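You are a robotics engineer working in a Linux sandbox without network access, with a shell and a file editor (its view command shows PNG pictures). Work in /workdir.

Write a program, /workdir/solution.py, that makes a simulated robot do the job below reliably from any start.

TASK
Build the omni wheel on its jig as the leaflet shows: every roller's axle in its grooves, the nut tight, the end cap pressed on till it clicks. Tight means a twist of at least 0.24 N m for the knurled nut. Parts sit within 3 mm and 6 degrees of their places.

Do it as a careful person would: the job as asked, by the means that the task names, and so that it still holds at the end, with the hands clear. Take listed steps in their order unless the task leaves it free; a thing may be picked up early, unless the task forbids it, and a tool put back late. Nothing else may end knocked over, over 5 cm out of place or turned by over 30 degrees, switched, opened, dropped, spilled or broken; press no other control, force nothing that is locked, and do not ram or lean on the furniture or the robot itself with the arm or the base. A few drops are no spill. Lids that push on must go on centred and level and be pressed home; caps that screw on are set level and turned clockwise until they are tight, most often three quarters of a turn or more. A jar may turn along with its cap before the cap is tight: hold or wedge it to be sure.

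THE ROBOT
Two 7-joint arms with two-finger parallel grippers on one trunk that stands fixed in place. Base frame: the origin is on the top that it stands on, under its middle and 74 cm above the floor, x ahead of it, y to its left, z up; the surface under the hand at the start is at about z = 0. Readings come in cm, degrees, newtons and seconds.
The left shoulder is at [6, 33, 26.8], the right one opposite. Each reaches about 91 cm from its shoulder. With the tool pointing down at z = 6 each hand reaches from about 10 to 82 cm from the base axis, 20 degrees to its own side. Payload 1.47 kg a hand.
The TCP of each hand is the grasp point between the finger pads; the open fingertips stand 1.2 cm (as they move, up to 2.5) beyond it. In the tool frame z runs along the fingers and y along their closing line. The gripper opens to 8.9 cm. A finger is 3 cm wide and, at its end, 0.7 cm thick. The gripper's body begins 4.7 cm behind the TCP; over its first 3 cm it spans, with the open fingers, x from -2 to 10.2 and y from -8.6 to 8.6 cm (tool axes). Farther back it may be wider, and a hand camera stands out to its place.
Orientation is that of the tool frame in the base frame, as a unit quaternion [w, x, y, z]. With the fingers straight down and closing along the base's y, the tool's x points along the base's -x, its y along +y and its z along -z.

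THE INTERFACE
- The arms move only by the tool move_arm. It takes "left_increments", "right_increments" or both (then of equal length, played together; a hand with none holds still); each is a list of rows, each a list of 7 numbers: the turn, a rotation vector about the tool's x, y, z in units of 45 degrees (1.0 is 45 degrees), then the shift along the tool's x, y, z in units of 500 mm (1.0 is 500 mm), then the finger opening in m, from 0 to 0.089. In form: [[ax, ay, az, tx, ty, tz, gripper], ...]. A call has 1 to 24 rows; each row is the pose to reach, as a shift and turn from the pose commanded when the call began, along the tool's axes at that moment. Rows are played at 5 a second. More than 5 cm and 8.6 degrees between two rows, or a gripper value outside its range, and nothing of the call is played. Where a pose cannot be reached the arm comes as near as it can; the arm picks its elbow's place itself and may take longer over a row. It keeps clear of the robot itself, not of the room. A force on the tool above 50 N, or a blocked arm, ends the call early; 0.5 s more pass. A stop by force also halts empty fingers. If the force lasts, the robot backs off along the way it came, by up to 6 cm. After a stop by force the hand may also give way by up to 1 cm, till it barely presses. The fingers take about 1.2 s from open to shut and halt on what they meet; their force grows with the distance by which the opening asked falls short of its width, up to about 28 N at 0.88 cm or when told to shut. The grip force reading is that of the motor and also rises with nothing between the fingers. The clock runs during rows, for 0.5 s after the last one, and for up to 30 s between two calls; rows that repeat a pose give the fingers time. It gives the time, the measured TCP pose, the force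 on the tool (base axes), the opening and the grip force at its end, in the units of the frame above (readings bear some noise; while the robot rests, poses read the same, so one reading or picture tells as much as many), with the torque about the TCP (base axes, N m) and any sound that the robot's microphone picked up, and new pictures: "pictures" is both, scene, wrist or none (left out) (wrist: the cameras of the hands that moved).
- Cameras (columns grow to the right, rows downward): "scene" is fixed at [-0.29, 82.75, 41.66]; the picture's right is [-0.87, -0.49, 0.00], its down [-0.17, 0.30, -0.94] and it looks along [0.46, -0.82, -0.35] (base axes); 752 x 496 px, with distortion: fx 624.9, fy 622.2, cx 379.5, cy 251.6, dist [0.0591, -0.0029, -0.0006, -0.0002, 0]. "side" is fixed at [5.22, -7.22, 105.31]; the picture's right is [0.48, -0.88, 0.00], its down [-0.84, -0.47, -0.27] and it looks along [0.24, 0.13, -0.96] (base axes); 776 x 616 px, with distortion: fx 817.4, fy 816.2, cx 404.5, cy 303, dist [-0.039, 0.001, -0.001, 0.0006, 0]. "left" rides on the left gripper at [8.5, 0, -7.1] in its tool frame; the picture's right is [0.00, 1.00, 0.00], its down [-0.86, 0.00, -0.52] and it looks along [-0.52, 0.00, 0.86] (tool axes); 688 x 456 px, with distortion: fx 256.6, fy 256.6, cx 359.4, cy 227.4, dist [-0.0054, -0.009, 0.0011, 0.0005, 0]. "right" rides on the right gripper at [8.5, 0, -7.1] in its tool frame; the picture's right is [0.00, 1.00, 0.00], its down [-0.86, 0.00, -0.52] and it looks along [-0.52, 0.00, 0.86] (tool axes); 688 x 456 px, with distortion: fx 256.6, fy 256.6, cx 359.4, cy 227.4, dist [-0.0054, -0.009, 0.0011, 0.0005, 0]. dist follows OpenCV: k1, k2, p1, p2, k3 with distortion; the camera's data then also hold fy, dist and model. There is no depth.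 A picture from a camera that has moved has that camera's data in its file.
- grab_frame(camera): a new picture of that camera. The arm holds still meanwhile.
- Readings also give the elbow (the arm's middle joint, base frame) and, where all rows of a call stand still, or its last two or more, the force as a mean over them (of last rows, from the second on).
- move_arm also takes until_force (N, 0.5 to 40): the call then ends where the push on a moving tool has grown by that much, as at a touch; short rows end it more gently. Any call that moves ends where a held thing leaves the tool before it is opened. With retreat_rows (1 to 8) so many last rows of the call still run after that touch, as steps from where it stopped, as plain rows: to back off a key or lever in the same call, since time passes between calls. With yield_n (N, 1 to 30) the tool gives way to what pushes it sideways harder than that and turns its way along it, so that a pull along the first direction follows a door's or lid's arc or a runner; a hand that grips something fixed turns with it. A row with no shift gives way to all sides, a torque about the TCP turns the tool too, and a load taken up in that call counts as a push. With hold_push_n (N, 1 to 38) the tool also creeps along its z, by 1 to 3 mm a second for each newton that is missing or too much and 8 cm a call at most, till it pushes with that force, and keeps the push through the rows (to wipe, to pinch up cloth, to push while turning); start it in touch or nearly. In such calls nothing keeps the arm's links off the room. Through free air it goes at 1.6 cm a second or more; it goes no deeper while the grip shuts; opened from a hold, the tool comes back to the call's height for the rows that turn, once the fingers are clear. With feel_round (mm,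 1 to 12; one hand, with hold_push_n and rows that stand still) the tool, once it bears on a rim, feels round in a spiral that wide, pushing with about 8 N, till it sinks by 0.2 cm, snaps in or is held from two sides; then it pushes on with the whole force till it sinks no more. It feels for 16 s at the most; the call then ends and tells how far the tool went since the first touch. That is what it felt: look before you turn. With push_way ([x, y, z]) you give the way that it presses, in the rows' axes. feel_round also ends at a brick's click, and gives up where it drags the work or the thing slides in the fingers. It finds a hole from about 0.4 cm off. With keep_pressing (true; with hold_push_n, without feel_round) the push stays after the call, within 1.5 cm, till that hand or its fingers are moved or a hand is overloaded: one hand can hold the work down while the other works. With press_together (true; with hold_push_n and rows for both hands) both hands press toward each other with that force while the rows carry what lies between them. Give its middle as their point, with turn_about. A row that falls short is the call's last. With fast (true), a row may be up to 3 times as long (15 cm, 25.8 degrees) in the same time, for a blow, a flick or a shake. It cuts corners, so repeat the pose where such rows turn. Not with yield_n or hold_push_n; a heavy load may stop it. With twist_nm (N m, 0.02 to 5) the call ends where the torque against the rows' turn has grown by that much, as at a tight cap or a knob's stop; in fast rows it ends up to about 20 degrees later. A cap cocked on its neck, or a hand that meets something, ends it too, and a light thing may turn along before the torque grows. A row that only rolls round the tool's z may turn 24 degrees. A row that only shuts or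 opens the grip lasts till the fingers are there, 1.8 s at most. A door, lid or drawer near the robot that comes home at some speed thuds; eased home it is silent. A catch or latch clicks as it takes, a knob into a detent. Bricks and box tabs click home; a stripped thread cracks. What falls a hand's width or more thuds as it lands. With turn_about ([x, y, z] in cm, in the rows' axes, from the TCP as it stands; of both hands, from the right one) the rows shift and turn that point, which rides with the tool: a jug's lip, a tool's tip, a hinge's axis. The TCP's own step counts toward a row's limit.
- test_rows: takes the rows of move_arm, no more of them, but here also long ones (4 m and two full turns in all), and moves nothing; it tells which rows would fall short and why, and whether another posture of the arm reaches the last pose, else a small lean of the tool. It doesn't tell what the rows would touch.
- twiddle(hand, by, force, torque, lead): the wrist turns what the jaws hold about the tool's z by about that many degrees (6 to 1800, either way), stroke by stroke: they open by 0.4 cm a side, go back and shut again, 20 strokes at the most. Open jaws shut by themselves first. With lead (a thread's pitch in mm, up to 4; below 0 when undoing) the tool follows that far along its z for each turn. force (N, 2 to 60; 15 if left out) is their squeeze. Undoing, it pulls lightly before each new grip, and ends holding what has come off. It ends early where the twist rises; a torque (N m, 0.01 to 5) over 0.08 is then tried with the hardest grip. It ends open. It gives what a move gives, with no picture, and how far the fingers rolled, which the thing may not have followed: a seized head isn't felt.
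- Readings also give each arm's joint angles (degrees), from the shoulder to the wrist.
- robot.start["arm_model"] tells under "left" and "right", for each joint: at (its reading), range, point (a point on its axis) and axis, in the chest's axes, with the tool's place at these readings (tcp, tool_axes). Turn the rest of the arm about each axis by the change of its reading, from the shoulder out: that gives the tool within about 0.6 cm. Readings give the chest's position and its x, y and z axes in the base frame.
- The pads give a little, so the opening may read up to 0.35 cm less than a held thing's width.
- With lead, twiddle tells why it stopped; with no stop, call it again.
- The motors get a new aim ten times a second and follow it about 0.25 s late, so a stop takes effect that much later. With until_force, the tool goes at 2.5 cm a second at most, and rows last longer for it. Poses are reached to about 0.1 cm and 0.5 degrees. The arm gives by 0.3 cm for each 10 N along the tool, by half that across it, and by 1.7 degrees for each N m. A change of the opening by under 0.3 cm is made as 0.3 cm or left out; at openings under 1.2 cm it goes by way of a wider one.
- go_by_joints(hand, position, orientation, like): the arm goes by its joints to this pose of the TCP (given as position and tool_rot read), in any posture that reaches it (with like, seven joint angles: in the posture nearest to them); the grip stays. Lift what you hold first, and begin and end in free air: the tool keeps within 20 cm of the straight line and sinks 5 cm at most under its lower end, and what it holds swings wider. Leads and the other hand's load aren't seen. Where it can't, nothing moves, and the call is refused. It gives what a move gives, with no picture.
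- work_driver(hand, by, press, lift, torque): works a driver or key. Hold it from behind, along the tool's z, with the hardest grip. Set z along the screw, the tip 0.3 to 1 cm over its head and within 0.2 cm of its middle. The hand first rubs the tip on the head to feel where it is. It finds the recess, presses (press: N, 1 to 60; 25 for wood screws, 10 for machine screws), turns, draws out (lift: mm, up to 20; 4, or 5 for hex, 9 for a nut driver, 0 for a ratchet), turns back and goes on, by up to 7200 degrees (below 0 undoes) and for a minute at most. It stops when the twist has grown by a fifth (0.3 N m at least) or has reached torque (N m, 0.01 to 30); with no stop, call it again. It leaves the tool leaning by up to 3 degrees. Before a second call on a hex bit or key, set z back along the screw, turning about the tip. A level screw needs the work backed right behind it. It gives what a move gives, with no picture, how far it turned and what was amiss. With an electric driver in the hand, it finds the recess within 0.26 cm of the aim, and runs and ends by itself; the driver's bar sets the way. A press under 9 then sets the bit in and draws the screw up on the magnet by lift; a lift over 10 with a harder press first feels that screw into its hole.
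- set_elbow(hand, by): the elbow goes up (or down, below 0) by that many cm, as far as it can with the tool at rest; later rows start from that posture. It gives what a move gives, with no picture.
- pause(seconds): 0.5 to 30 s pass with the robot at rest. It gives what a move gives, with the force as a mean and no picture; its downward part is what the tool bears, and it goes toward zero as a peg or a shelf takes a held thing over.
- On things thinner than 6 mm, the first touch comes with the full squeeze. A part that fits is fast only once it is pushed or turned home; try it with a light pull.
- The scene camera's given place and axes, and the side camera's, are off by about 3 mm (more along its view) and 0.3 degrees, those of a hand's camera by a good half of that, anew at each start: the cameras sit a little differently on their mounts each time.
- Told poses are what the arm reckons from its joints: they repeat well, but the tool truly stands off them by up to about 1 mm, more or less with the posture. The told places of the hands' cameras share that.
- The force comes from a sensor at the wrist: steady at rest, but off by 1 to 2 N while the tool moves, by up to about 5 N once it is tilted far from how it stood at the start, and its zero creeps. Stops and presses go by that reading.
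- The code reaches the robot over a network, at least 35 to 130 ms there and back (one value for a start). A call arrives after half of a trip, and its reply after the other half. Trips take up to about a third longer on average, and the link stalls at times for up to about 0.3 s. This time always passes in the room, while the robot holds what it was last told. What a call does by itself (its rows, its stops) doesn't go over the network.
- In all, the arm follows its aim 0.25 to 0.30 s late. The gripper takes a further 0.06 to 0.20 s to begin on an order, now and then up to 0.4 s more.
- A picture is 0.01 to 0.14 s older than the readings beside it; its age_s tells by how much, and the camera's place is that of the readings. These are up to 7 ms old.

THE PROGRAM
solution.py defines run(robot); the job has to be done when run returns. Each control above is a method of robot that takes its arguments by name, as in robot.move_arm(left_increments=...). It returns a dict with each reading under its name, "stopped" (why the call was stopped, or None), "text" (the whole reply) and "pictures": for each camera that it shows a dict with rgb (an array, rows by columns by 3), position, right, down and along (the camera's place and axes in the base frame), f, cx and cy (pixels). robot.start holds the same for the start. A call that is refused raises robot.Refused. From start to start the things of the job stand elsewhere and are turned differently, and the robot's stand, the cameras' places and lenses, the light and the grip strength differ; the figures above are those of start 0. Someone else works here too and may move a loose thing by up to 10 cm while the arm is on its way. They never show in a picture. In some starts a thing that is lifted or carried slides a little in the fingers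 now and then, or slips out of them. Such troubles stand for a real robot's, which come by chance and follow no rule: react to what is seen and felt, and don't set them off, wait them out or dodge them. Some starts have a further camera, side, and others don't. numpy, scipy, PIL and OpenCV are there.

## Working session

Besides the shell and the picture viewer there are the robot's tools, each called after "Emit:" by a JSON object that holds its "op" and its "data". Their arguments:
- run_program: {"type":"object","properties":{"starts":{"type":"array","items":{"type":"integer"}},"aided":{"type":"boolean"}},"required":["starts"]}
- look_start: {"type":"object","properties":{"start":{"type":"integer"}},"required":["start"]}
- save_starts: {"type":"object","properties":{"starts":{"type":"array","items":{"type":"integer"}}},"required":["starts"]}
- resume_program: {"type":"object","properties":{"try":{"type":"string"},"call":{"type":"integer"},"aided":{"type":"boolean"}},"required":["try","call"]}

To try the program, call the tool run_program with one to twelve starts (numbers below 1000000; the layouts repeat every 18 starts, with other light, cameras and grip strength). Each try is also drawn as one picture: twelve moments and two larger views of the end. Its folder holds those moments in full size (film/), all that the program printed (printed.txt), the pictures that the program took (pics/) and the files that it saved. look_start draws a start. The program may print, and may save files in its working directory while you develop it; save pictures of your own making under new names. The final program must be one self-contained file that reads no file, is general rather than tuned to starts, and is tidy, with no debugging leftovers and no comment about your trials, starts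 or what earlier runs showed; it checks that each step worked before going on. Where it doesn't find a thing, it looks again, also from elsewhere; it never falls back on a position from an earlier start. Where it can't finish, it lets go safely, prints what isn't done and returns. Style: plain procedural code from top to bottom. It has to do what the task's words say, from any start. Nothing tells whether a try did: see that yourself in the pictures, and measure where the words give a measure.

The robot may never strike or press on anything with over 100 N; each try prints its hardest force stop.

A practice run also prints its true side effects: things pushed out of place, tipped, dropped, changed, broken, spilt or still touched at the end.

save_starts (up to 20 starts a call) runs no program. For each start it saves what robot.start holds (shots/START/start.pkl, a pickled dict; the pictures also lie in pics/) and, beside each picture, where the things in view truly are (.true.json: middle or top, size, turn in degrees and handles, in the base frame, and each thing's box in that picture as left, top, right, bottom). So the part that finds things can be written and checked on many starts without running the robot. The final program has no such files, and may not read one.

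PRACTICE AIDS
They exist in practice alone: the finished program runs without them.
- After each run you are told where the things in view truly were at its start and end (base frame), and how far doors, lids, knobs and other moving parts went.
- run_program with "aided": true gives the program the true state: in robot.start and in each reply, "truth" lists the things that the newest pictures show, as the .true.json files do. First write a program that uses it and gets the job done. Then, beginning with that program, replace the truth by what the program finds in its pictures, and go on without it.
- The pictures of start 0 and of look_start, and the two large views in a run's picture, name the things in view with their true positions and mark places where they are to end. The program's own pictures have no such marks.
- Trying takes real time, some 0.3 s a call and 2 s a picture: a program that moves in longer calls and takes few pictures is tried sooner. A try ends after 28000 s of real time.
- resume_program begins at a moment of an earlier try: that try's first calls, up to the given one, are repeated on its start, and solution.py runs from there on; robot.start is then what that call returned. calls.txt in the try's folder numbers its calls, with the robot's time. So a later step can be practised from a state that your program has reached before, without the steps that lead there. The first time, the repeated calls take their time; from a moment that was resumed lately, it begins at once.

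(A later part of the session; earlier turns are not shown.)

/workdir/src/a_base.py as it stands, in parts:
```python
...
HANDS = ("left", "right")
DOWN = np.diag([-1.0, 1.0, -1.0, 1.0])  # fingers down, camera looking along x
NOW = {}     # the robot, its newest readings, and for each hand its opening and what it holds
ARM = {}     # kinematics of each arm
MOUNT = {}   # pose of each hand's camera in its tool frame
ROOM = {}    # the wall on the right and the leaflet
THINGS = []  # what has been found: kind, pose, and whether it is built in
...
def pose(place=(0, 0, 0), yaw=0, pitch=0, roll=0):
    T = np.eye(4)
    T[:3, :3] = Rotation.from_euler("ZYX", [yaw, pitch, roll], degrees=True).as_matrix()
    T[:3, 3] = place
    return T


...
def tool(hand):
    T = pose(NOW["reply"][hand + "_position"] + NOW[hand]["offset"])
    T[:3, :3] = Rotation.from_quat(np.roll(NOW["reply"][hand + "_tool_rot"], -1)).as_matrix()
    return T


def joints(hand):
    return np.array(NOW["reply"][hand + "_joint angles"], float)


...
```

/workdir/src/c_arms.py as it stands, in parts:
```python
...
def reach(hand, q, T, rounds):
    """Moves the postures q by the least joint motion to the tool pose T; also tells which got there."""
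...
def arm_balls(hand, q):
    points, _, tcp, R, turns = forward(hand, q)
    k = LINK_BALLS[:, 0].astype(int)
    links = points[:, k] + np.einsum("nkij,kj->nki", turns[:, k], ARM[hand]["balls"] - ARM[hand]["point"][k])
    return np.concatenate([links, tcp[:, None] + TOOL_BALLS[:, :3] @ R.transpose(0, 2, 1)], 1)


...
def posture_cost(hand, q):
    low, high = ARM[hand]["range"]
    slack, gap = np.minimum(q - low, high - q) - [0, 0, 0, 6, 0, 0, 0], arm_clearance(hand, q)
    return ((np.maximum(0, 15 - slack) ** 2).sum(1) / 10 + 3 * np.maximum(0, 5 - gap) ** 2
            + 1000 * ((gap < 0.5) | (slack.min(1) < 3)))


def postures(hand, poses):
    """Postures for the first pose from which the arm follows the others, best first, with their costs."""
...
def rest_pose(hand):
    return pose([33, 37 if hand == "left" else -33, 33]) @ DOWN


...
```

```bash
cd /workdir && cat src/g_pick.py src/h_place.py src/z_run.py dev/hooks.py dev/build.sh dev/lib.py
```

```text
# ---------------------------------------------------------------- picking up

# Width between the fingers, height of the grip on the part, how far the fingertips go beyond it, and turns.
GRIPS = {
    "hub": (2.17, 4.3, 1.5, range(0, 360, 90)),
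    "inner spider": (4.84, 1.05, 0.5, range(0, 360, 90)),
    "middle spider": (4.84, 2.2, 0.6, range(45, 360, 90)),
    "outer spider": (4.84, 0.5, 0.3, range(45, 360, 90)),
    "roller": (2.75, 0, 0.65, (0, 180)),
    "washer": (3.8, 0.2, 0.5, range(0, 360, 15)),
    "nut": (3.46, 0.7, 0.45, range(15, 360, 30)),
    "cap": (2.2, 0.7, 0.35, range(0, 360, 15)),
}
HOVER = 5.5


def obstacles(place, things):
    """Points on the room and on things around a place."""
    grid = place * [1, 1, 0] + np.mgrid[-15:15:0.6, -15:15:0.6, 0.3:20:0.6].reshape(3, -1).T
    points = np.vstack([grid[abs(room_distance(grid) + 0.1) < 0.4]] + [skin(thing) for thing in things])
    points = points[norm(points[:, :2] - place[:2], axis=1) < np.minimum(16, 6 + 1.6 * points[:, 2])]
    return points.astype(np.float32)


def gripper_gap(T, opening, points):
    """The least gap between the points and the gripper on its way along its own axis to T."""
    low, high = gripper_boxes(opening)
    points = put(inv(T), points)
    points = points[points[:, 2] < np.where(norm(points[:, :2], axis=1) < opening / 2 + 4, 4, -1)][:, None]
    outside = np.maximum(points - high, np.c_[low[:, :2], np.full(len(low), -99)] - points)
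    return (norm(np.maximum(outside, 0), axis=2) + np.minimum(outside.max(2), 0)).min(initial=2)


def grasps(thing, things):
    """Ways to grip a thing clear of the others, the best first: cost, tool pose and opening on the way down."""
    closed, height, beyond, yaws = GRIPS[thing["kind"]]
    is_roller, found = thing["kind"] == "roller", []
    points = obstacles(thing["pose"][:3, 3], [t for t in things if t is not thing])
    ways = itertools.product(yaws, (0, -15, 15, -30, 30) if is_roller or thing["kind"] in ("nut", "cap") else [0],
                             (0, -12, 12, -24, 24, -36, 36) if is_roller else [0], (0, -0.7, 0.7) if is_roller else [0])
    for awkward, yaw, pitch, roll, shift in sorted((abs(p) * 1.2 + abs(r) * 0.4 + abs(s) * 15, y, p, r, s) for y, p, r, s in ways):
        if len(found) > 7 and awkward > sorted(way[0] for way in found)[7]:
            break
        T = thing["pose"] @ pose([0, 0, height], yaw) @ pose([shift, 0, 0], 0, pitch, roll) @ DOWN
        T = T @ pose([0, 0, beyond - fingertip(closed)])
        tips = put(T, np.c_[oblong(1.5, closed / 2 + 0.9), np.full(4, fingertip(closed))])
        if tips[:, 2].min() < 0.12 or T[2, 2] > -0.7:
            continue
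        for play in (1.6, 0.8):
            gap = min(gripper_gap(T, closed + play, points), gripper_gap(T, closed, points) + 0.1)
            if gap > 0.03:
                found.append((awkward + 6 * (play < 1) + 150 * max(0, 0.6 - gap) ** 2, T, closed + play))
            if gap > 0.5:
                break
    return sorted(found, key=lambda way: way[0])


def backed(T, distance):
    return T @ pose([0, 0, -distance])


def plan_grasp(thing, hands=HANDS):
    """The best hand, tool pose and opening for a thing, or None."""
    best, least = None, 1000
    for cost, T, opening in grasps(thing, THINGS)[:24]:
        for hand in hands:
            if cost < least and all(norm(step_between(T, failed)) > 3 for failed in thing.get("failed", [])):
                costs = postures(hand, [above(backed(T, HOVER)), backed(T, HOVER), T])[1]
                total = cost + costs.min(initial=1000) + norm(T[:2, 3] - ARM[hand]["point"][0, :2]) / 8
                if total < least:
                    best, least = (hand, T, opening), total
    log("plan", thing["kind"], best and (best[0], step_between(thing["pose"] @ DOWN, best[1]).round(1), best[2]), "cost %.0f" % least)  # dbg
    return best


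def clear_to_go(hand, T):
    """Whether the arm can go straight on to T with the gripper clear of everything."""
    q, ok = reach(hand, joints(hand)[None], T, 10)
    points = obstacles(T[:3, 3], THINGS)
    return ok[0] and posture_cost(hand, q)[0] < 100 and all(
        gripper_gap(nudged(T, share * step_between(T, tool(hand))), NOW[hand]["opening"], points) > 1 for share in (0, 0.3, 0.6))


def side_look(hand, T):
    """A second look from a little to one side of T."""
    for x, y in ((-5, 5), (-5, -5), (-7, 0), (0, 6), (0, -6)):
        aside = T @ pose([x, y, -1.5])
        if clear_to_go(hand, aside) and not move(hand, aside):
            return [look(hand)]
    return []


def pick(thing):
    """Looks at a thing closely, grips it and lifts it. Gives the hand, or None."""
    plan = plan_grasp(thing)
    if not plan:
        return None
    hand, T, opening = plan
    lift(hand)
    if not travel(hand, backed(T, HOVER), T):
        return None
    grip_on_thing = inv(thing["pose"]) @ T
    move(hand, backed(T, HOVER), opening)
    views = side_look(hand, backed(T, HOVER)) if thing["kind"] == "roller" else []
    if views:
        move(hand, backed(T, HOVER))
    views.append(look(hand))
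    before = describe(thing)  # dbg
    merit = refine(thing, views, 0.3)
    log("pick", before, "->", describe(thing), "merit %.2f" % merit, versus(thing))  # dbg
    draw("pick", [thing], views)  # dbg
    if merit < SURE:
        return None
    T = thing["pose"] @ grip_on_thing
    move(hand, backed(T, 2.5))
    if move(hand, T, step=0.3, until_force=5):
        return None
    settle(hand, T)
    closed = GRIPS[thing["kind"]][0]
    grip(hand, closed - 1.1)
    log("gripped", width(hand), NOW["reply"][hand + "_gripper_force"], NOW["reply"][hand + "_force"])  # dbg
    if abs(width(hand) - closed + 0.15) > 0.45:
        return None
    held = inv(tool(hand)) @ thing["pose"]
    held[1, 3] = 0
    NOW[hand].update(thing=thing, held=held)
    move(hand, backed(tool(hand), 3), step=1)
    lift(hand)
    return hand


# ---------------------------------------------------------------- building in

STUD_TOP = 11.74
# Height of each part when built in, height above that at which it first meets the wheel, and at which it is let go.
STACK = {"hub": (2.68, 1.41, 0), "inner spider": (3.26, 5.31, 1.5), "middle spider": (4.91, 3.66, 0),
         "outer spider": (7.83, 0.74, 0), "washer": (8.71, 3.03, 0.45), "nut": (9.11, 2.63, 2.0), "cap": (10.55, 1.2, 0)}


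def built(kind=None):
    return [thing for thing in THINGS if thing.get("built") and kind in (None, thing["kind"])]


def seat(kind, slot):
    """Where a part belongs, from the parts built in so far."""
    if kind == "roller":
        spider_kind, turn, axle = ("inner spider", 0, 1.41) if slot < 4 else ("middle spider", 45, 2.68)
        return built(spider_kind)[0]["pose"] @ pose(yaw=turn + 90 * slot) @ pose([SEAT, 0, axle], 90)
    under = [thing for thing in built() if thing["kind"] in ("jig", "hub") or "spider" in thing["kind"]]
    centre = (built("hub") or under)[0]["pose"][:2, 3]
    return pose([*centre, STACK[kind][0]], yaw_of(under[-1]["pose"]))


def variants(kind, slot, held):
    """Poses in a part's seat that differ only by its symmetry, each with a cost."""
    if kind == "roller":
        roll = math.degrees(math.atan2(-held[2, 1], -held[2, 2]))
        return [(abs(lean - best) / 2, pose(roll=lean) @ pose(yaw=flip) @ pose(roll=roll))
                for best in [24 if slot < 4 else 14] for lean in (best, best + 8) for flip in (0, 180)]
    return [(0, pose(yaw=yaw)) for yaw in range(0, 360, 90 if kind == "hub" or "spider" in kind else 45)]


def check_grip(hand, view):
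    """Measures how the part sits in the fingers."""
    thing = NOW[hand]["thing"]
    thing["pose"] = view["tool"] @ NOW[hand]["held"]
    slack = [0.2, 0.05, 0.03, 0.5, 0.7, 1.5] if thing["kind"] in ("roller", "nut", "cap", "washer") else [0.2, 0.1, 0.1, 1, 2, 2]
    fit([[thing]], [view], slack, built(), view["tool"][:3, :3], 0.25)
    merit, held = agreement(thing, [view], built()), inv(view["tool"]) @ thing["pose"]
    log("  grip", step_between(NOW[hand]["held"], held), "merit %.2f" % merit, versus(thing))  # dbg
    NOW[hand]["held"] = held
    return merit


def check_wheel(view, kind):
    """Measures where the wheel stands as seen from this posture of the arm."""
    core = [thing for thing in built() if thing["kind"] != "roller"]
    group = [t for t in core if "spider" in t["kind"]][-1:] if kind == "roller" else core[1:] or core
    before = group[0]["pose"]  # dbg
    fit([group], [view], [0.1, 0.1, 0.02, 0, 0, 1 if kind == "roller" else 0.2], THINGS, error=0.2)
    log("  wheel", step_between(before, group[0]["pose"]), [round(agreement(t, [view], THINGS), 2) for t in group])  # dbg


def insert(hand, slot):
    thing = NOW[hand]["thing"]
    kind = thing["kind"]
    _, entry, release = (0, 1.15, 0) if kind == "roller" else STACK[kind]

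    def aim(height):
        return raised(seat(kind, slot) @ variant @ inv(NOW[hand]["held"]), height)

    options, points = [], obstacles(seat(kind, slot)[:3, 3], [t for t in THINGS if t is not thing])
    for cost, variant in variants(kind, slot, NOW[hand]["held"]):
        gap = gripper_gap(aim(release), width(hand) + 0.6, points)
        costs = postures(hand, [above(aim(0)), aim(entry + 3), aim(0)])[1]
        options.append((cost + costs.min(initial=1000) + 100 * max(0, 0.5 - gap) ** 2, gap, variant))
    cost, gap, variant = min(options, key=lambda option: option[0])
    log("insert", kind, slot, "cost %.0f gap %.2f" % (cost, gap), [round(o[0]) for o in options])  # dbg
    if not travel(hand, aim(0)):
        return False
    clear = 4 if kind == "roller" else max(entry + 2, STUD_TOP + 1 - STACK[kind][0]) if kind != "hub" else entry + 2
    for height in (clear, entry + 0.5):
        move(hand, aim(height), step=2 if height == clear else 0.6, **({} if height == clear else {"until_force": 5}))
        view = look(hand)
        check_grip(hand, view)
        check_wheel(view, kind)
        draw("insert", [thing] + built(), [view])  # dbg
        move(hand, aim(height))
    settle(hand, aim(entry + 0.3))
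    log("  miss", step_between(tool(hand), aim(entry + 0.3)))  # dbg
    stopped = move(hand, aim(max(release, entry - 0.6) - 0.1), step=0.08, until_force=4)
    log("  at", step_between(aim(0), tool(hand)), forces(hand))  # dbg
    if stopped and step_between(aim(0), tool(hand))[2] > entry - 0.3:
        move(hand, None, rest=3, hold_push_n=8, feel_round=3, push_way=(tool(hand)[:3, :3].T @ [0, 0, -1]).tolist())
        log("  felt", step_between(aim(0), tool(hand)), forces(hand))  # dbg
    left = step_between(aim(0), tool(hand))[2]
    if left > release + 1.2:
        move(hand, raised(tool(hand), release + 1 - left), step=0.25, until_force=6)
    left = step_between(aim(0), tool(hand))[2]
    move(hand, raised(tool(hand), release - 0.15 - left), step=0.08, until_force=4)
    log("  down", step_between(aim(0), tool(hand)), forces(hand))  # dbg
    checkpoint("in_" + kind)  # dbg
    if kind in ("nut", "cap"):
        return True
    grip(hand, GRIPS[kind][0] + 0.55)
    thing.update(pose=seat(kind, slot) @ variant, built=True)
    THINGS.append(THINGS.pop(next(i for i, t in enumerate(THINGS) if t is thing)))
    move(hand, backed(tool(hand), 2), step=0.5)
    move(hand, raised(tool(hand), 4))
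    views = [look(hand)]
    views += side_look(hand, tool(hand)) if kind != "roller" else []
    before = thing["pose"]
    if kind == "roller":
        fit([[thing]], views, [0.1, 0.1, 0.1, 0, 2, 2], THINGS, pose(yaw=yaw_of(before))[:3, :3], 0.2)
    else:
        fit([[thing]], views, [0.1, 0.1, 0.3, 0.5, 0.5, 3], THINGS, error=0.25)
    log("  placed", step_between(before, thing["pose"]), "merit %.2f" % agreement(thing, views, THINGS), versus(thing))  # dbg
    draw("placed", built(), views)  # dbg
    return True


ORDER = [("hub", 0), ("inner spider", 0), *[("roller", k) for k in range(4)], ("middle spider", 0),
         *[("roller", k) for k in range(4, 8)], ("outer spider", 0), ("washer", 0), ("nut", 0)]


def run(robot):
    NOW.update(robot=robot, reply=robot.start)
    if not restore():
        for hand in HANDS:
            NOW[hand] = {"opening": 8.9, "offset": np.zeros(3)}
        load_arms(robot.start)
        load_cameras(robot.start)
        survey()
    for kind, slot in ORDER[len(built()) - 1:]:
        checkpoint("step%d" % len(built()))
        loose = sorted((t for t in known(kind) if not t.get("built")), key=lambda t: apart(t, built()[0]))
        hand = None
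        for thing in loose[:3]:
            hand = pick(thing)
            if hand:
                break
        if not hand or not insert(hand, slot):
            print("failed at", kind)
            return
# ---- dev hooks
import pickle, time, os
np.set_printoptions(precision=2, suppress=True, linewidth=220)
_LOG = open("log.txt", "w")
_N = [0]
_TRUTH = [[]]
_T0 = time.time()
_NAMES = {'drive hub': 'hub', 'clamp washer': 'washer', 'knurled nut': 'nut', 'end cap': 'cap', 'roller holder': 'tray', 'washer rest': 'rest'}
_MID = {'hub': 4.53, 'inner spider': .825, 'middle spider': 1.46, 'outer spider': .44, 'washer': .2, 'nut': .7, 'cap': .8, 'roller': 0}
def log(*a):
    print("[%d t%.0f r%.0f]" % (_N[0], NOW["reply"].get("clock", 0), time.time() - _T0), *a, file=_LOG, flush=True)
def describe(t):
    T = t["pose"]
    return "(%.2f %.2f %.2f y%.1f t%.1f)" % (*T[:3, 3], yaw_of(T), math.degrees(math.asin(np.clip(T[2, 0], -1, 1))) if t["kind"] == "roller" else math.degrees(math.acos(min(1, T[2, 2]))))
def versus(t):
    ts = [u for u in _TRUTH[0] if _NAMES.get(u["name"], u["name"]) == t["kind"]]
    if not ts: return ""
    c = put(t["pose"], [0, 0, _MID[t["kind"]]])
    u = min(ts, key=lambda u: norm(c - u["centre"]))
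    return "| true-est %s dyaw %.1f tilt %s" % (u["centre"] - c, (u["yaw"] - yaw_of(t["pose"]) + 45) % 90 - 45, u.get("tilt"))
def forces(h):
    return "F %s M %s w %.2f" % (NOW["reply"][h + "_force"], NOW["reply"][h + "_wrist_torque"], width(h))
def draw(name, things, views):
    ims = []
    for v in views:
        pts = [project(v, put(t["pose"], visible_edges(t, v, THINGS)[0])) for t in things]
        al = np.vstack(pts)
        if not len(al): al = np.array([[0, 0], [688, 456.]])
        lo, hi = al.min(0), al.max(0); mid = (lo + hi) / 2; s = 600 / max(130, max(hi - lo) + 30)
        A = np.array([[s, 0, 300 - s * mid[0]], [0, s, 300 - s * mid[1]]])
        im = cv2.warpAffine((255 * (v["lens"]["rgb"][..., ::-1] / 255.) ** .65).astype(np.uint8), A, (600, 600), flags=cv2.INTER_CUBIC)
        for k, P in enumerate(pts):
            for p in P: cv2.circle(im, tuple(np.round((p * s + A[:, 2]) * 8).astype(int)), 7, (0, 255, 0) if k == 0 else (0, 255, 255), -1, 16, 3)
        cv2.putText(im, "%d %s" % (_N[0], name), (5, 20), 0, .6, (0, 0, 255), 2)
        ims.append(im)
    for k, im in enumerate(ims): cv2.imwrite("d%03d_%s%d.jpg" % (_N[0], name, k), im)
    pickle.dump({"views": [{k: v[k] for k in ("hand", "tool", "opening", "lens")} for v in views], "things": things, "state": _state(), "truth": _TRUTH[0]}, open("d%03d_%s.pkl" % (_N[0], name), "wb"))
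def _state():
    return {"NOW": {k: v for k, v in NOW.items() if k not in ("robot", "reply")}, "reply": {k: v for k, v in NOW["reply"].items() if k != "pictures"}, "ARM": ARM, "MOUNT": MOUNT, "ROOM": ROOM, "THINGS": THINGS, "N": _N[0]}
def checkpoint(name):
    log("checkpoint", name)
    pickle.dump(_state(), open("c%03d.pkl" % _N[0], "wb"))
def restore():
    if not RESUME: return False
    s = pickle.load(open(RESUME, "rb"))
    NOW.update(s["NOW"]); ARM.update(s["ARM"]); MOUNT.update(s["MOUNT"]); ROOM.update(s["ROOM"]); THINGS[:] = s["THINGS"]; _N[0] = s["N"]
    NOW["reply"] = s["reply"]
    return True
def _extra(r):
    return " | ".join(l for l in r["text"].splitlines() if not l.startswith(("clock", "left_", "right_", "chest", "left joints", "right joints", "head pan")))
_call = call
def call(name, **a):
    try:
        r = _call(name, **a)
    except NOW["robot"].Refused as e:
        _N[0] += REFUSED_COUNTS
        log("      REFUSED", name, str(e)[:200])
        raise
    _N[0] += 1
    ex = _extra(r)
    if ex or r["stopped"]:
        log("      %s stopped=%s | %s" % (name, r["stopped"], ex[:500]))
    return r
REFUSED_COUNTS = 0
def look(hand):
    r = NOW["robot"].grab_frame(camera=hand)
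    _N[0] += 1
    _TRUTH[0] = r.get("truth", [])
    return make_view(hand, r["pictures"][hand])
#!/bin/bash
# build.sh [resume.pkl] [extra.py]
cd /workdir
cat src/*.py dev/hooks.py > solution.py
if [ -n "$1" ]; then echo "RESUME = '/workdir/$1'" >> solution.py; else echo "RESUME = None" >> solution.py; fi
if [ -n "$2" ]; then cat $2 >> solution.py; fi
python3 -m py_compile solution.py && wc -l solution.py
import pickle,glob,sys,time,os
for f in sorted(glob.glob('/workdir/src/*.py')): exec(open(f).read())
np.set_printoptions(precision=2,suppress=True,linewidth=200)
NAMES={'drive hub':'hub','clamp washer':'washer','knurled nut':'nut','end cap':'cap','roller holder':'tray','washer rest':'rest'}
def truth_thing(t):
    k=NAMES.get(t['name'],t['name']);c=np.array(t['centre'],float)
    if k=='roller': return {'kind':k,'pose':pose(c,t['yaw']+90),'tilt':t.get('tilt')}
    c[2]=1.0 if k=='washer' else 0
    return {'kind':k,'pose':pose(c,t['yaw'])}
def load_survey(f):
    d=pickle.load(open(f,'rb'))
    NOW.update(reply=d['start'],left={'opening':8.9,'offset':np.zeros(3)},right={'opening':8.9,'offset':np.zeros(3)});load_arms(d['start']);load_cameras(d['start'])
    views=[];truth={}
    for v in d['views']:
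        NOW['reply']=v['reply'];views.append(make_view(v['hand'],v['pic']))
        for t in v['truth']: truth[(t['name'],tuple(t['centre']))]=truth_thing(t)
    return views,list(truth.values())
SURVEYS=sorted(glob.glob('/workdir/runs/00[678]_*/survey.pkl'))
def show(view,gam=.7): return np.ascontiguousarray((255*(view['lens']['rgb'][...,::-1]/255.)**gam).astype(np.uint8))
def sheet(ims,cols,name='a'):
    ims=list(ims)
    while len(ims)%cols: ims.append(ims[0]*0)
    cv2.imwrite(f'/workdir/pics/{name}.png',np.vstack([np.hstack(ims[k:k+cols]) for k in range(0,len(ims),cols)]))
```

```bash
cd /workdir && ls runs | tail -30 && ls runs/009_start0 | head -100 && cut -c1-220 runs/009_start0/log.txt | tail -70
```

```text
002_start2
003_start2
004_start2
005_start13
006_start18
006_start19
006_start20
007_start21
007_start22
007_start23
007_start24
007_start25
007_start26
007_start27
007_start28
008_start29
008_start30
008_start31
008_start32
008_start33
008_start34
008_start35
009_start0
c047.pkl
c072.pkl
c078.pkl
c104.pkl
c110.pkl
c137.pkl
c141.pkl
c168.pkl
c172.pkl
c198.pkl
c202.pkl
c230.pkl
c234.pkl
c259.pkl
c265.pkl
c292.pkl
c296.pkl
calls.txt
d051_pick.pkl
d051_pick0.jpg
d062_insert.pkl
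d062_insert0.jpg
d065_insert.pkl
d065_insert0.jpg
d078_placed.pkl
d078_placed0.jpg
d078_placed1.jpg
d083_pick.pkl
d083_pick0.jpg
d094_insert.pkl
d094_insert0.jpg
d097_insert.pkl
d097_insert0.jpg
d110_placed.pkl
d110_placed0.jpg
d110_placed1.jpg
d117_pick.pkl
d117_pick0.jpg
d117_pick1.jpg
d128_insert.pkl
d128_insert0.jpg
d131_insert.pkl
d131_insert0.jpg
d141_placed.pkl
d141_placed0.jpg
d148_pick.pkl
d148_pick0.jpg
d148_pick1.jpg
d159_insert.pkl
d159_insert0.jpg
d162_insert.pkl
d162_insert0.jpg
d172_placed.pkl
d172_placed0.jpg
d180_pick.pkl
d180_pick0.jpg
d180_pick1.jpg
d191_insert.pkl
d191_insert0.jpg
d194_insert.pkl
d194_insert0.jpg
d202_placed.pkl
d202_placed0.jpg
d210_pick.pkl
d210_pick0.jpg
d210_pick1.jpg
d221_insert.pkl
d221_insert0.jpg
d224_insert.pkl
d224_insert0.jpg
d234_placed.pkl
d234_placed0.jpg
d238_pick.pkl
d238_pick0.jpg
d249_insert.pkl
d249_insert0.jpg
d252_insert.pkl
d252_insert0.jpg
d265_placed.pkl
d265_placed0.jpg
d265_placed1.jpg
d272_pick.pkl
d272_pick0.jpg
d272_pick1.jpg
d283_insert.pkl
d283_insert0.jpg
d286_insert.pkl
d286_insert0.jpg
d296_placed.pkl
d296_placed0.jpg
film
film.png
log.txt
pics
printed.txt
solution.py
[162 t289 r325]   wheel [ 0.01  0.03  0.01 -0.   -0.   -0.1 ] [np.float64(0.77)]
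[166 t293 r328]   miss [ 0.02  0.03 -0.    0.28 -0.08 -0.07]
[167 t296 r330]   at [-0.02  0.09  0.47  0.39 -0.13  0.09] F [0.1, -0.5, 0.1] M [0.07, 0.06, 0.05] w 2.76
[168 t298 r332]   down [-0.01  0.03 -0.1   0.52 -0.11  0.21] F [-1.1, 1.1, 2.4] M [0.1, 0.04, 0.1] w 2.76
[168 t298 r332] checkpoint in_roller
[172 t302 r337]   placed [ 0.04 -0.06  0.01 -0.96  0.01 -0.81] merit 0.68 | true-est [-0.02 -0.01  0.16] dyaw 1.3 tilt 48
[172 t302 r337] checkpoint step5
[172 t302 r339] plan roller None cost 1000
[172 t302 r340] plan roller ('right', array([ 0. , -0.1,  1.8,  0. ,  0. ,  0. ]), 4.35) cost 11
[180 t318 r353] pick (45.36 1.15 1.29 y92.6 t2.2) -> (45.38 1.13 1.33 y90.1 t0.0) merit 0.73 | true-est [-0.08 -0.03  0.07] dyaw 0.9 tilt 0
[186 t325 r360] gripped 2.76 28.4 [-0.7, 0.0, 0.4]
[188 t328 r364] insert roller 2 cost 11 gap 0.49 [69, 13, 1004, 11]
[191 t333 r370]   grip [-0.07  0.02  0.02 -0.   -0.7  -0.34] merit 0.73 | true-est [-0.03 -0.09  0.06] dyaw 0.1 tilt 32
[191 t333 r371]   wheel [ 0.07 -0.08  0.03  0.   -0.   -0.08] [np.float64(0.81)]
[194 t336 r374]   grip [ 0.   -0.01  0.01 -0.   -0.17 -0.36] merit 0.67 | true-est [-0.01  0.01  0.07] dyaw 0.2 tilt 33
[194 t336 r374]   wheel [ 0.01 -0.04  0.01  0.    0.    0.  ] [np.float64(0.82)]
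[196 t338 r376]   miss [-0.02  0.    0.01 -0.14  0.08  0.17]
[197 t341 r379]   at [-0.02  0.01  0.43 -0.11  0.38  0.31] F [0.0, 0.3, -0.2] M [-0.05, 0.0, 0.01] w 2.76
[198 t343 r381]   down [-0.03  0.01 -0.03 -0.11  0.35  0.42] F [-0.6, -0.2, 2.8] M [0.0, 0.02, 0.01] w 2.76
[198 t343 r381] checkpoint in_roller
[202 t347 r386]   placed [-0.01  0.01  0.04  0.    0.34 -0.04] merit 0.69 | true-est [-0.05  0.01  0.09] dyaw 0.6 tilt 28
[202 t347 r386] checkpoint step6
[202 t347 r388] plan roller None cost 1000
[202 t347 r390] plan roller ('left', array([ -0.1,   0. ,   1.8,  -8.8,   0.2, 179.8]), 3.55) cost 19
[210 t364 r406] pick (35.14 23.32 1.94 y-2.4 t2.8) -> (35.22 23.33 1.83 y-3.1 t0.8) merit 0.74 | true-est [-0.02 -0.03  0.17] dyaw 0.1 tilt 0
[216 t371 r413] gripped 2.76 27.5 [-0.2, 0.2, -0.1]
[218 t374 r416] insert roller 3 cost 10 gap 0.37 [19, 19, 11, 10]
[221 t379 r421]   grip [-0.1   0.02  0.   -0.   -1.13 -0.62] merit 0.61 | true-est [ 0.01 -0.18  0.13] dyaw 0.6 tilt 32
[221 t379 r421]   wheel [-0.01  0.06 -0.01 -0.   -0.    0.04] [np.float64(0.76)]
[224 t381 r424]   grip [-0.02  0.01  0.02  0.   -0.02 -0.24] merit 0.59 | true-est [ 0.   -0.23  0.13] dyaw -0.5 tilt 32
[224 t381 r424]   wheel [-0.02  0.03 -0.   -0.   -0.    0.  ] [np.float64(0.78)]
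[228 t385 r427]   miss [ 0.06  0.03  0.03 -0.15 -0.08  0.03]
[229 t388 r430]   at [-0.   -0.01  0.44 -0.28 -0.15 -0.07] F [-0.3, 0.8, -0.6] M [-0.11, -0.02, 0.07] w 2.76
[230 t390 r433]   down [-0.01  0.05 -0.03 -0.18 -0.05 -0.02] F [-1.3, 1.0, 2.1] M [-0.05, 0.0, 0.07] w 2.76
[230 t390 r433] checkpoint in_roller
[234 t394 r439]   placed [ 0.01  0.03 -0.04  0.7  -0.01 -0.77] merit 0.64 | true-est [-0.03 -0.2   0.17] dyaw 0.3 tilt 30
[234 t394 r439] checkpoint step7
[234 t394 r439] plan middle spider ('left', array([-0. ,  0. ,  3.9, -0. ,  0. , 45. ]), 6.4399999999999995) cost 9
[238 t400 r445] pick (40.54 -10.89 -0.00 y0.4 t0.0) -> (40.58 -10.82 -0.00 y0.6 t0.0) merit 0.77 | true-est [-0.08 -0.08  0.04] dyaw -0.6 tilt 0
[244 t409 r451] gripped 4.81 27.9 [-0.9, 0.9, 1.9]
[246 t413 r456] insert middle spider 0 cost 2 gap 1.08 [3, 5, 8, 2]
[249 t416 r460]   grip [ 0.09  0.02  0.01  0.12 -0.03 -0.05] merit 0.76 | true-est [-0.06  0.01 -0.03] dyaw 0.5 tilt 0
[249 t416 r460]   wheel [-0.01 -0.01 -0.01 -0.   -0.    0.09] [np.float64(0.12), np.float64(0.52)]
[252 t420 r464]   grip [ 0.    0.   -0.   -0.01  0.01 -0.03] merit 0.78 | true-est [-0.07 -0.08 -0.  ] dyaw 0.4 tilt 0
[252 t420 r464]   wheel [ 0.04 -0.02  0.03 -0.    0.   -0.03] [np.float64(0.17), np.float64(0.57)]
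[256 t423 r468]   miss [-0.04 -0.11  0.03  0.39 -0.4  -0.13]
[257 t426 r471]   at [-0.05  0.07  3.02  0.24 -0.21  0.02] F [0.6, 2.3, -0.3] M [0.09, -0.09, 0.01] w 4.81
[259 t430 r477]       move_arm stopped=stopped in row 4 (left hand): the force on the tool changed by as much as was asked; the commanded pose now lies on the row's line, as far along as the tool got | stopped in row 4 (
[259 t430 r477]   down [-0.02  0.1   0.83  0.04 -0.04  0.02] F [-0.1, 1.2, -1.8] M [0.06, -0.02, 0.0] w 4.81
[259 t430 r477] checkpoint in_middle spider
[265 t436 r484]   placed [-0.04  0.1   0.15 -0.   -0.21  1.16] merit 0.76 | true-est [-0.05 -0.05 -0.02] dyaw 0.3 tilt 0
[265 t436 r484] checkpoint step8
[265 t436 r489] plan roller None cost 1000
[265 t436 r490] plan roller ('left', array([ -0.1,   0. ,   1.8, -10.8,   0.3, 179.7]), 4.35) cost 11
[272 t449 r500] pick (35.40 27.90 1.81 y-3.4 t3.5) -> (35.47 27.96 1.86 y-3.3 t1.0) merit 0.75 | true-est [ 0.03 -0.06  0.14] dyaw 0.3 tilt 2
[278 t457 r506] gripped 2.76 27.6 [-0.2, 0.1, 0.1]
[280 t460 r508] insert roller 4 cost 22 gap 0.12 [27, 24, 25, 22]
[283 t463 r513]   grip [-0.12  0.03  0.01  0.   -1.2  -0.45] merit 0.63 | true-est [ 0.09 -0.1   0.17] dyaw 0.7 tilt 24
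[283 t463 r513]   wheel [ 0.07  0.02 -0.01  0.    0.    0.06] [np.float64(0.74)]
[286 t465 r517]   grip [-0.02 -0.    0.02 -0.   -0.3  -0.11] merit 0.64 | true-est [ 0.06 -0.05  0.11] dyaw 0.2 tilt 24
[286 t465 r517]   wheel [-0.04 -0.01  0.02  0.    0.    0.03] [np.float64(0.75)]
[290 t469 r519]   miss [-0.03  0.01  0.05 -0.15 -0.05  0.4 ]
[291 t472 r522]   at [-0.01 -0.02  0.5   0.15  0.   -0.02] F [-0.2, 0.1, -0.1] M [-0.02, -0.05, 0.02] w 2.76
[292 t474 r524]   down [-0.04  0.01 -0.08  0.2   0.13  0.06] F [-0.7, 0.8, 2.2] M [0.03, 0.04, 0.0] w 2.76
[292 t474 r524] checkpoint in_roller
[296 t478 r529]   placed [ 0.06 -0.01 -0.04 -0.98 -1.01  0.65] merit 0.63 | true-est [-0.01 -0.03  0.07] dyaw -0.5 tilt 23
[296 t478 r529] checkpoint step9
[296 t478 r534] plan roller None cost 1000
[296 t478 r535] plan roller ('right', array([-0. ,  0.1,  1.8,  0. ,  0. ,  0. ]), 4.35) cost 13
[298 t490 r543] plan roller ('right', array([ -0. ,  -0.4,   1.8,   0.5, -18.8, 179. ]), 4.35) cost 24
```

View /workdir/start0/pics/000_side.png

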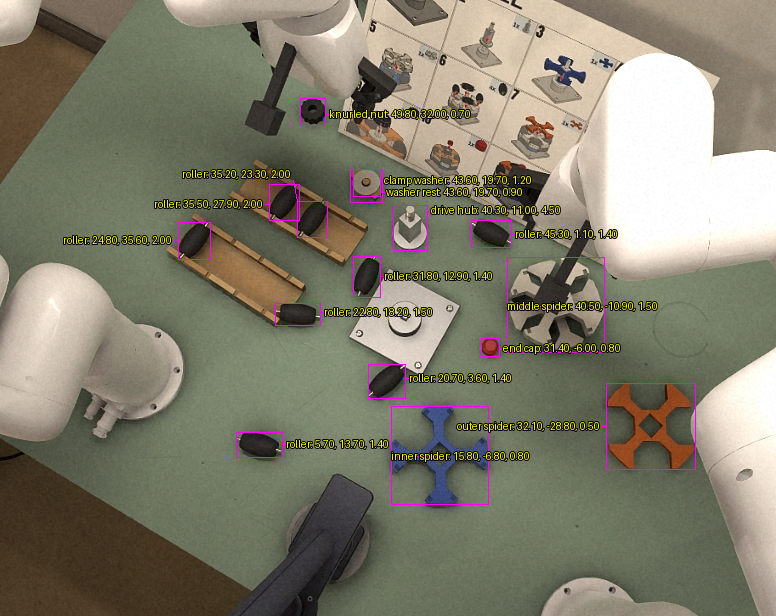

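```bash
cd /workdir && tail -12 runs/009_start0/calls.txt | cut -c1-400; cat runs/009_start0/printed.txt; cat > dev/t1.py <<'EOF'
from lib import *
s=pickle.load(open('/workdir/runs/009_start0/c296.pkl','rb'))
NOW.update(s["NOW"]); ARM.update(s["ARM"]); MOUNT.update(s["MOUNT"]); ROOM.update(s["ROOM"]); THINGS[:] = s["THINGS"]; NOW['reply']=s['reply']
print(ROOM)
for h in HANDS: print(h, joints(h), tool(h)[:3,3], ARM[h]['range'], ARM[h]['point'][0])
for t in THINGS: print(t['kind'], t['pose'][:3,3], t.get('built'))
EOF
cd dev && python3 t1.py
```

```text
287 466.5 s move_arm
288 467.3 s move_arm
289 468.1 s move_arm
290 468.9 s move_arm
291 471.9 s move_arm
292 474.3 s move_arm
293 475.7 s move_arm
294 477.1 s move_arm
295 478.0 s move_arm
296 478.1 s grab_frame
297 485.1 s move_arm
298 489.6 s go_by_joints
failed at roller
{'wall': np.float64(-53.8), 'leaflet': array([[ 1. ,  0. ,  0. , 48.6],
       [ 0. ,  1. ,  0. ,  6.6],
       [ 0. ,  0. ,  1. ,  0. ],
       [ 0. ,  0. ,  0. ,  1. ]])}
left [ 29.4 -11.7  -0.8 143.4  25.6  56.3 -31.4] [33.37 10.04 15.24] [[-175. -116. -175.   -3. -175.  -95. -175.]
 [ 175.  118.  175.  181.  175.  178.  175.]] [ 6.03 33.   26.81]
right [-34.  -45.5  21.9 134.3  15.4  89.1 161.5] [ 33.07 -33.01  33.04] [[-175. -116. -175.   -3. -175.  -95. -175.]
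 [ 175.  118.  175.  181.  175.  178.  175.]] [  6.01 -33.    26.81]
jig [28.98  5.5   0.02] True
tray [24.23 28.76  0.  ] None
tray [35.29 25.57  0.  ] None
outer spider [ 32.08 -28.79   0.  ] None
roller [ 5.81 13.68  1.34] None
roller [31.78 12.9   1.3 ] None
roller [24.75 35.63  1.81] None
washer [43.63 19.72  1.  ] None
nut [49.78 32.04 -0.  ] None
cap [31.38 -5.98 -0.  ] None
rest [43.63 19.72  0.  ] None
hub [28.99  5.36  2.88] True
inner spider [29.12  5.48  3.39] True
roller [29.08 10.35  4.82] True
roller [24.22  5.51  4.74] True
roller [29.05  0.59  4.81] True
roller [33.93  5.5   4.73] True
middle spider [28.98  5.46  5.07] True
roller [32.41  8.93  7.73] True
```

View /workdir/runs/009_start0/film.png

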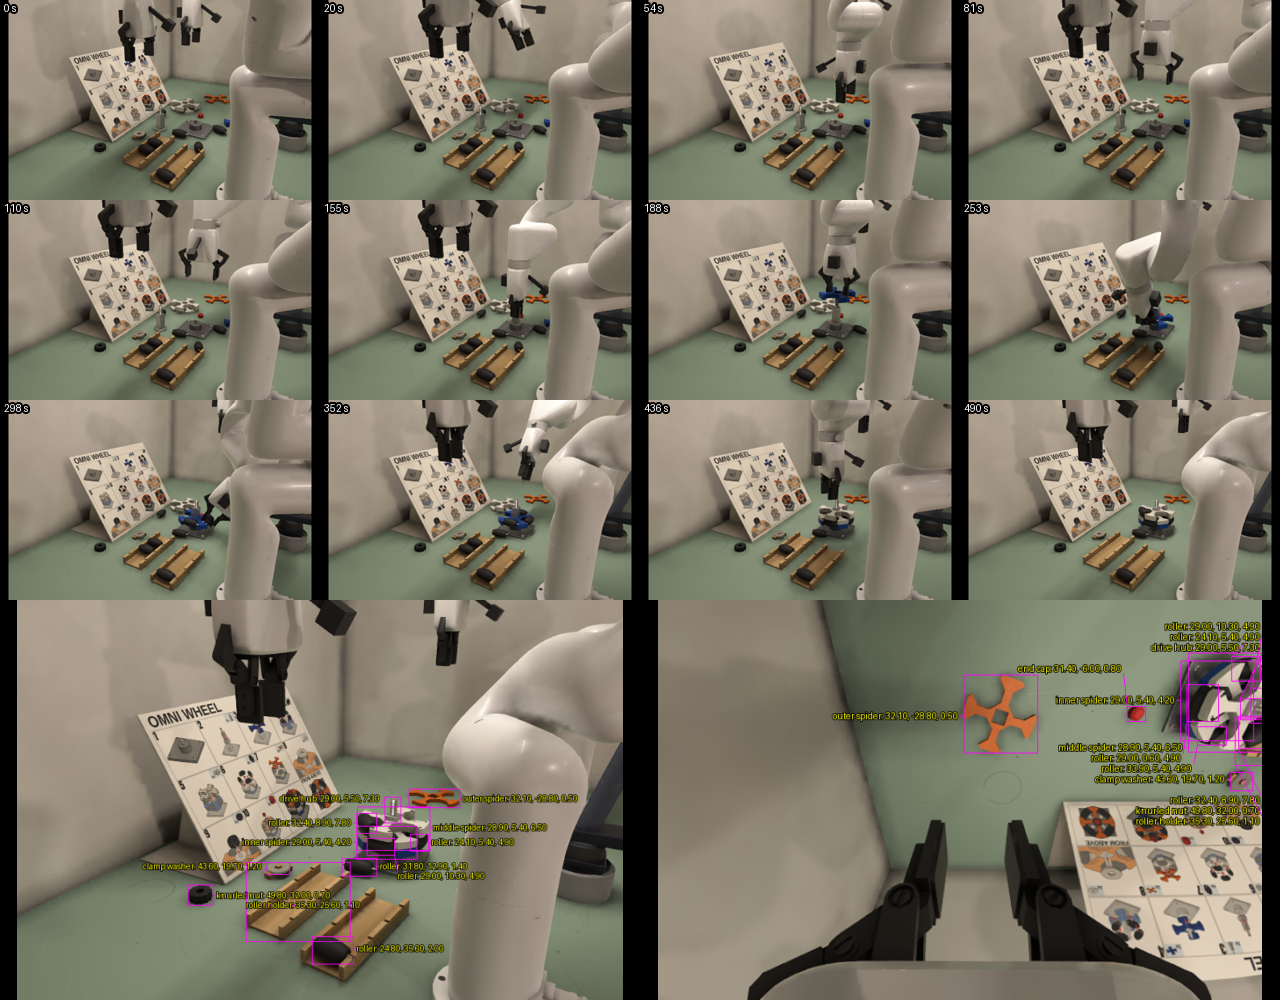

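```bash
cd /workdir && sed -n 1,60p runs/009_start0/log.txt | cut -c1-230 | grep -v detect; cat > dev/t2.py <<'EOF'
from lib import *
s=pickle.load(open('/workdir/runs/009_start0/c296.pkl','rb'))
NOW.update(s["NOW"]); ARM.update(s["ARM"]); MOUNT.update(s["MOUNT"]); ROOM.update(s["ROOM"]); THINGS[:] = s["THINGS"]; NOW['reply']=s['reply']
for h in HANDS:
    sg=1 if h=='left' else -1
    q0=postures(h,[rest_pose(h)])[0][0]
    print(h,'near',q0)
    for T in (pose([28,33*sg,58])@DOWN, pose([36,33*sg,62],0,-45)@DOWN, pose([36,33*sg,70],0,-70)@DOWN, pose([30,33*sg,66],0,-40)@DOWN):
        q,ok=reach(h,q0[None],T,40)
        print(T[:3,3],q,ok,posture_cost(h,q), arm_balls(h,q)[0][8:,2].min(), arm_balls(h,q)[0][[5,6,9,13]].round(0).tolist())
EOF
cd dev && python3 t2.py
```

```text
[30 t59 r61] calibrate left 4 [-0.04 -0.   -0.12 -0.04  0.1  -0.  ] [('(29.06 5.52 -0.00 y0.1 t0.0)', np.float64(0.85)), ('(15.88 -6.82 -0.00 y75.9 t0.0)', np.float64(0.71)), ('(40.60 -10.82 0.00 y0.7 t0.0)', np.float64(0.71)), ('
[47 t92 r91] calibrate right 4 [-0.13  0.13 -0.23 -0.04 -0.03 -0.09] [('(29.01 5.50 0.00 y0.0 t0.0)', np.float64(0.9)), ('(15.76 -6.81 0.00 y75.7 t0.0)', np.float64(0.77)), ('(40.51 -10.89 0.00 y0.4 t0.0)', np.float64(0.77)), ('(3
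[47 t92 r106] checkpoint step1
[47 t92 r106] plan hub ('right', array([  0. ,   0. ,   5.3,   0. ,   0. , 180. ]), 3.77) cost 9
[51 t113 r122] pick (40.30 10.98 0.00 y72.8 t0.0) -> (40.30 11.02 0.00 y158.0 t0.0) merit 0.65 | true-est [-0.   -0.02 -0.03] dyaw 4.0 tilt 0
[57 t123 r130] gripped 2.21 27.7 [-0.1, 0.1, 0.1]
[59 t126 r133] insert hub 0 cost 2 gap 1.71 [4, 3, 2, 6]
[62 t129 r136]   grip [ 0.04  0.03 -0.08 -0.62  0.87 -1.19] merit 0.55 | true-est [-0.02  0.   -0.08] dyaw -1.5 tilt 0
[62 t129 r136]   wheel [-0.04  0.02  0.01 -0.    0.    0.26] [np.float64(0.71)]
[65 t131 r140]   grip [-0.03  0.04  0.01 -0.36 -0.13 -0.33] merit 0.58 | true-est [-0.    0.03 -0.12] dyaw -1.5 tilt 1
[65 t131 r140]   wheel [-0.01 -0.02  0.01  0.    0.    0.13] [np.float64(0.68)]
[69 t135 r143]   miss [-0.01 -0.02  0.02 -0.28  0.03 -0.17]
[70 t137 r146]       move_arm stopped=stopped in row 8 (right hand): the force on the tool changed by as much as was asked; the commanded pose now lies on the row's line, as far along as the tool got | stopped in row 8 (right hand
[70 t137 r146]   at [-0.    0.03  1.38  0.17  0.09  0.05] F [-0.4, -0.3, -1.4] M [0.01, 0.04, 0.01] w 2.21
[71 t155 r165]       move_arm stopped=None | the right tool went since the first touch: [-0.06, -0.11, -0.02]
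[71 t155 r165]   felt [-0.04 -0.07  0.2   0.86  0.2   0.97] F [8.7, -2.2, 6.9] M [0.05, -0.23, 0.12] w 2.21
[72 t156 r166]       move_arm stopped=stopped in row 4 (right hand): the force on the tool changed by as much as was asked; the commanded pose now lies on the row's line, as far along as the tool got | stopped in row 4 (right hand
[72 t156 r166]   down [-0.04 -0.07  0.2   0.86  0.2   0.74] F [0.4, 0.1, 0.3] M [0.01, -0.03, 0.02] w 2.21
[72 t156 r166] checkpoint in_hub
[78 t161 r172]   placed [ 0.01 -0.04  0.18 -0.2  -0.15 -0.88] merit 0.66 | true-est [ 0.02  0.02 -0.09] dyaw 0.4 tilt 0
[78 t161 r172] checkpoint step2
[78 t161 r172] plan inner spider ('left', array([0. , 0. , 2.8, 0. , 0. , 0. ]), 6.4399999999999995) cost 10
[83 t174 r182] pick (15.77 -6.84 -0.00 y75.7 t0.0) -> (15.83 -6.88 -0.00 y75.8 t0.0) merit 0.79 | true-est [-0.03  0.08 -0.02] dyaw 0.2 tilt 0
[89 t182 r188] gripped 4.81 27.8 [0.1, 0.1, 0.1]
[91 t185 r191] insert inner spider 0 cost 37 gap -0.10 [38, 40, 38, 37]
[94 t188 r196]   grip [ 0.02  0.03  0.02  0.   -0.05 -0.44] merit 0.78 | true-est [ 0.04 -0.02  0.1 ] dyaw 0.2 tilt 0
[94 t188 r196]   wheel [-0.02 -0.04  0.   -0.   -0.    0.05] [np.float64(0.55)]
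[97 t192 r201]   grip [ 0.01  0.    0.   -0.15  0.14 -0.03] merit 0.74 | true-est [ 0.   -0.05  0.  ] dyaw -0.4 tilt 0
[97 t192 r201]   wheel [-0.01 -0.04 -0.    0.    0.    0.  ] [np.float64(0.47)]
[101 t196 r206]   miss [ 0.    0.07 -0.03 -0.07 -0.14  0.09]
[102 t198 r208]       move_arm stopped=stopped in row 6 (left hand): the force on the tool changed by as much as was asked; the commanded pose now lies on the row's line, as far along as the tool got | stopped in row 6 (left hand)
[102 t198 r208]   at [-0.02  0.02  5.37  0.07  0.14 -0.09] F [-0.2, 1.0, 0.3] M [0.02, -0.01, 0.01] w 4.81
[103 t214 r232]       move_arm stopped=stopped in row 4 (left hand): it sank and bears again, or is held from two sides; the commanded pose is now the measured one | the left tool went since the first touch: [0.04, 0.19, 0.02] | s
[103 t214 r232]   felt [ 0.11  0.22  1.19 -0.5  -0.26 -0.09] F [-0.5, -0.8, 0.3] M [0.0, -0.03, 0.01] w 4.81
[104 t215 r234]   down [ 0.1   0.23  1.33 -0.5  -0.26 -0.09] F [-0.2, -0.9, -1.2] M [-0.02, -0.03, 0.0] w 4.81
[104 t215 r234] checkpoint in_inner spider
[110 t220 r241]   placed [ 0.05  0.19  0.1   0.16 -0.08  0.06] merit 0.77 | true-est [-0.01  0.02  0.01] dyaw 0.3 tilt 0
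[110 t220 r241] checkpoint step3
[110 t220 r243] plan roller None cost 1000
[110 t220 r244] plan roller ('left', array([ -0.7,  -0.1,   1.8,  -1.4, -19.5, 178.9]), 4.35) cost 23
[117 t231 r254] pick (20.80 3.62 1.26 y160.0 t1.7) -> (20.79 3.67 1.28 y160.5 t0.6) merit 0.55 | true-est [-0.09 -0.07  0.12] dyaw -0.5 tilt 0
[123 t239 r260] gripped 2.73 26.9 [0.1, 0.1, 0.0]
[125 t241 r264] insert roller 0 cost 28 gap 0.17 [41, 40, 31, 28]
left near [-31.98 -42.66  15.59 134.51  10.51  87.13 159.09]
[28. 33. 58.] [[-33.36 -27.46  15.07  77.23   8.88 129.08 165.71]] [ True] [3.26] 57.999999999999986 [[-1.0, 27.0, 55.0], [-3.0, 34.0, 56.0], [7.0, 28.0, 72.0], [21.0, 31.0, 83.0]]
[36. 33. 62.] [[-33.29 -50.47   8.91 107.23  24.54  80.44 160.36]] [ True] [0.01] 61.50502679643794 [[-10.0, 22.0, 49.0], [-13.0, 29.0, 50.0], [-0.0, 25.0, 65.0], [13.0, 30.0, 74.0]]
[36. 33. 70.] [[-30.82 -57.81   7.   114.56  33.17  57.34 156.82]] [ True] [0.] 60.05102567257336 [[-13.0, 21.0, 47.0], [-16.0, 28.0, 48.0], [-3.0, 24.0, 62.0], [10.0, 30.0, 72.0]]
[30. 33. 66.] [[-32.12 -46.8    4.83  91.91  21.03  97.22 162.15]] [ True] [0.46] 64.64317355492578 [[-9.0, 23.0, 51.0], [-13.0, 30.0, 51.0], [-3.0, 25.0, 68.0], [9.0, 31.0, 80.0]]
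right near [-33.97 -45.6   21.84 134.47  15.42  89.03 161.42]
[ 28. -33.  58.] [[-36.33 -27.79  16.28  77.13   9.73 129.29 164.34]] [ True] [1.89] 57.999999999999986 [[-1.0, -26.0, 55.0], [-3.0, -34.0, 56.0], [8.0, -27.0, 72.0], [21.0, -31.0, 83.0]]
[ 36. -33.  62.] [[-35.64 -50.7    9.42 107.06  26.22  81.17 159.05]] [ True] [0.] 61.505021558888245 [[-9.0, -21.0, 49.0], [-13.0, -28.0, 50.0], [0.0, -24.0, 65.0], [13.0, -30.0, 74.0]]
[ 36. -33.  70.] [[-32.8  -57.95   7.3  114.35  35.09  58.23 155.54]] [ True] [0.] 60.04354199087495 [[-12.0, -20.0, 47.0], [-16.0, -27.0, 48.0], [-3.0, -24.0, 62.0], [10.0, -30.0, 72.0]]
[ 30. -33.  66.] [[-34.13 -46.87   5.07  91.77  22.34  97.73 161.06]] [ True] [0.11] 64.6452102288276 [[-8.0, -23.0, 51.0], [-13.0, -29.0, 51.0], [-2.0, -25.0, 68.0], [9.0, -31.0, 80.0]]
```

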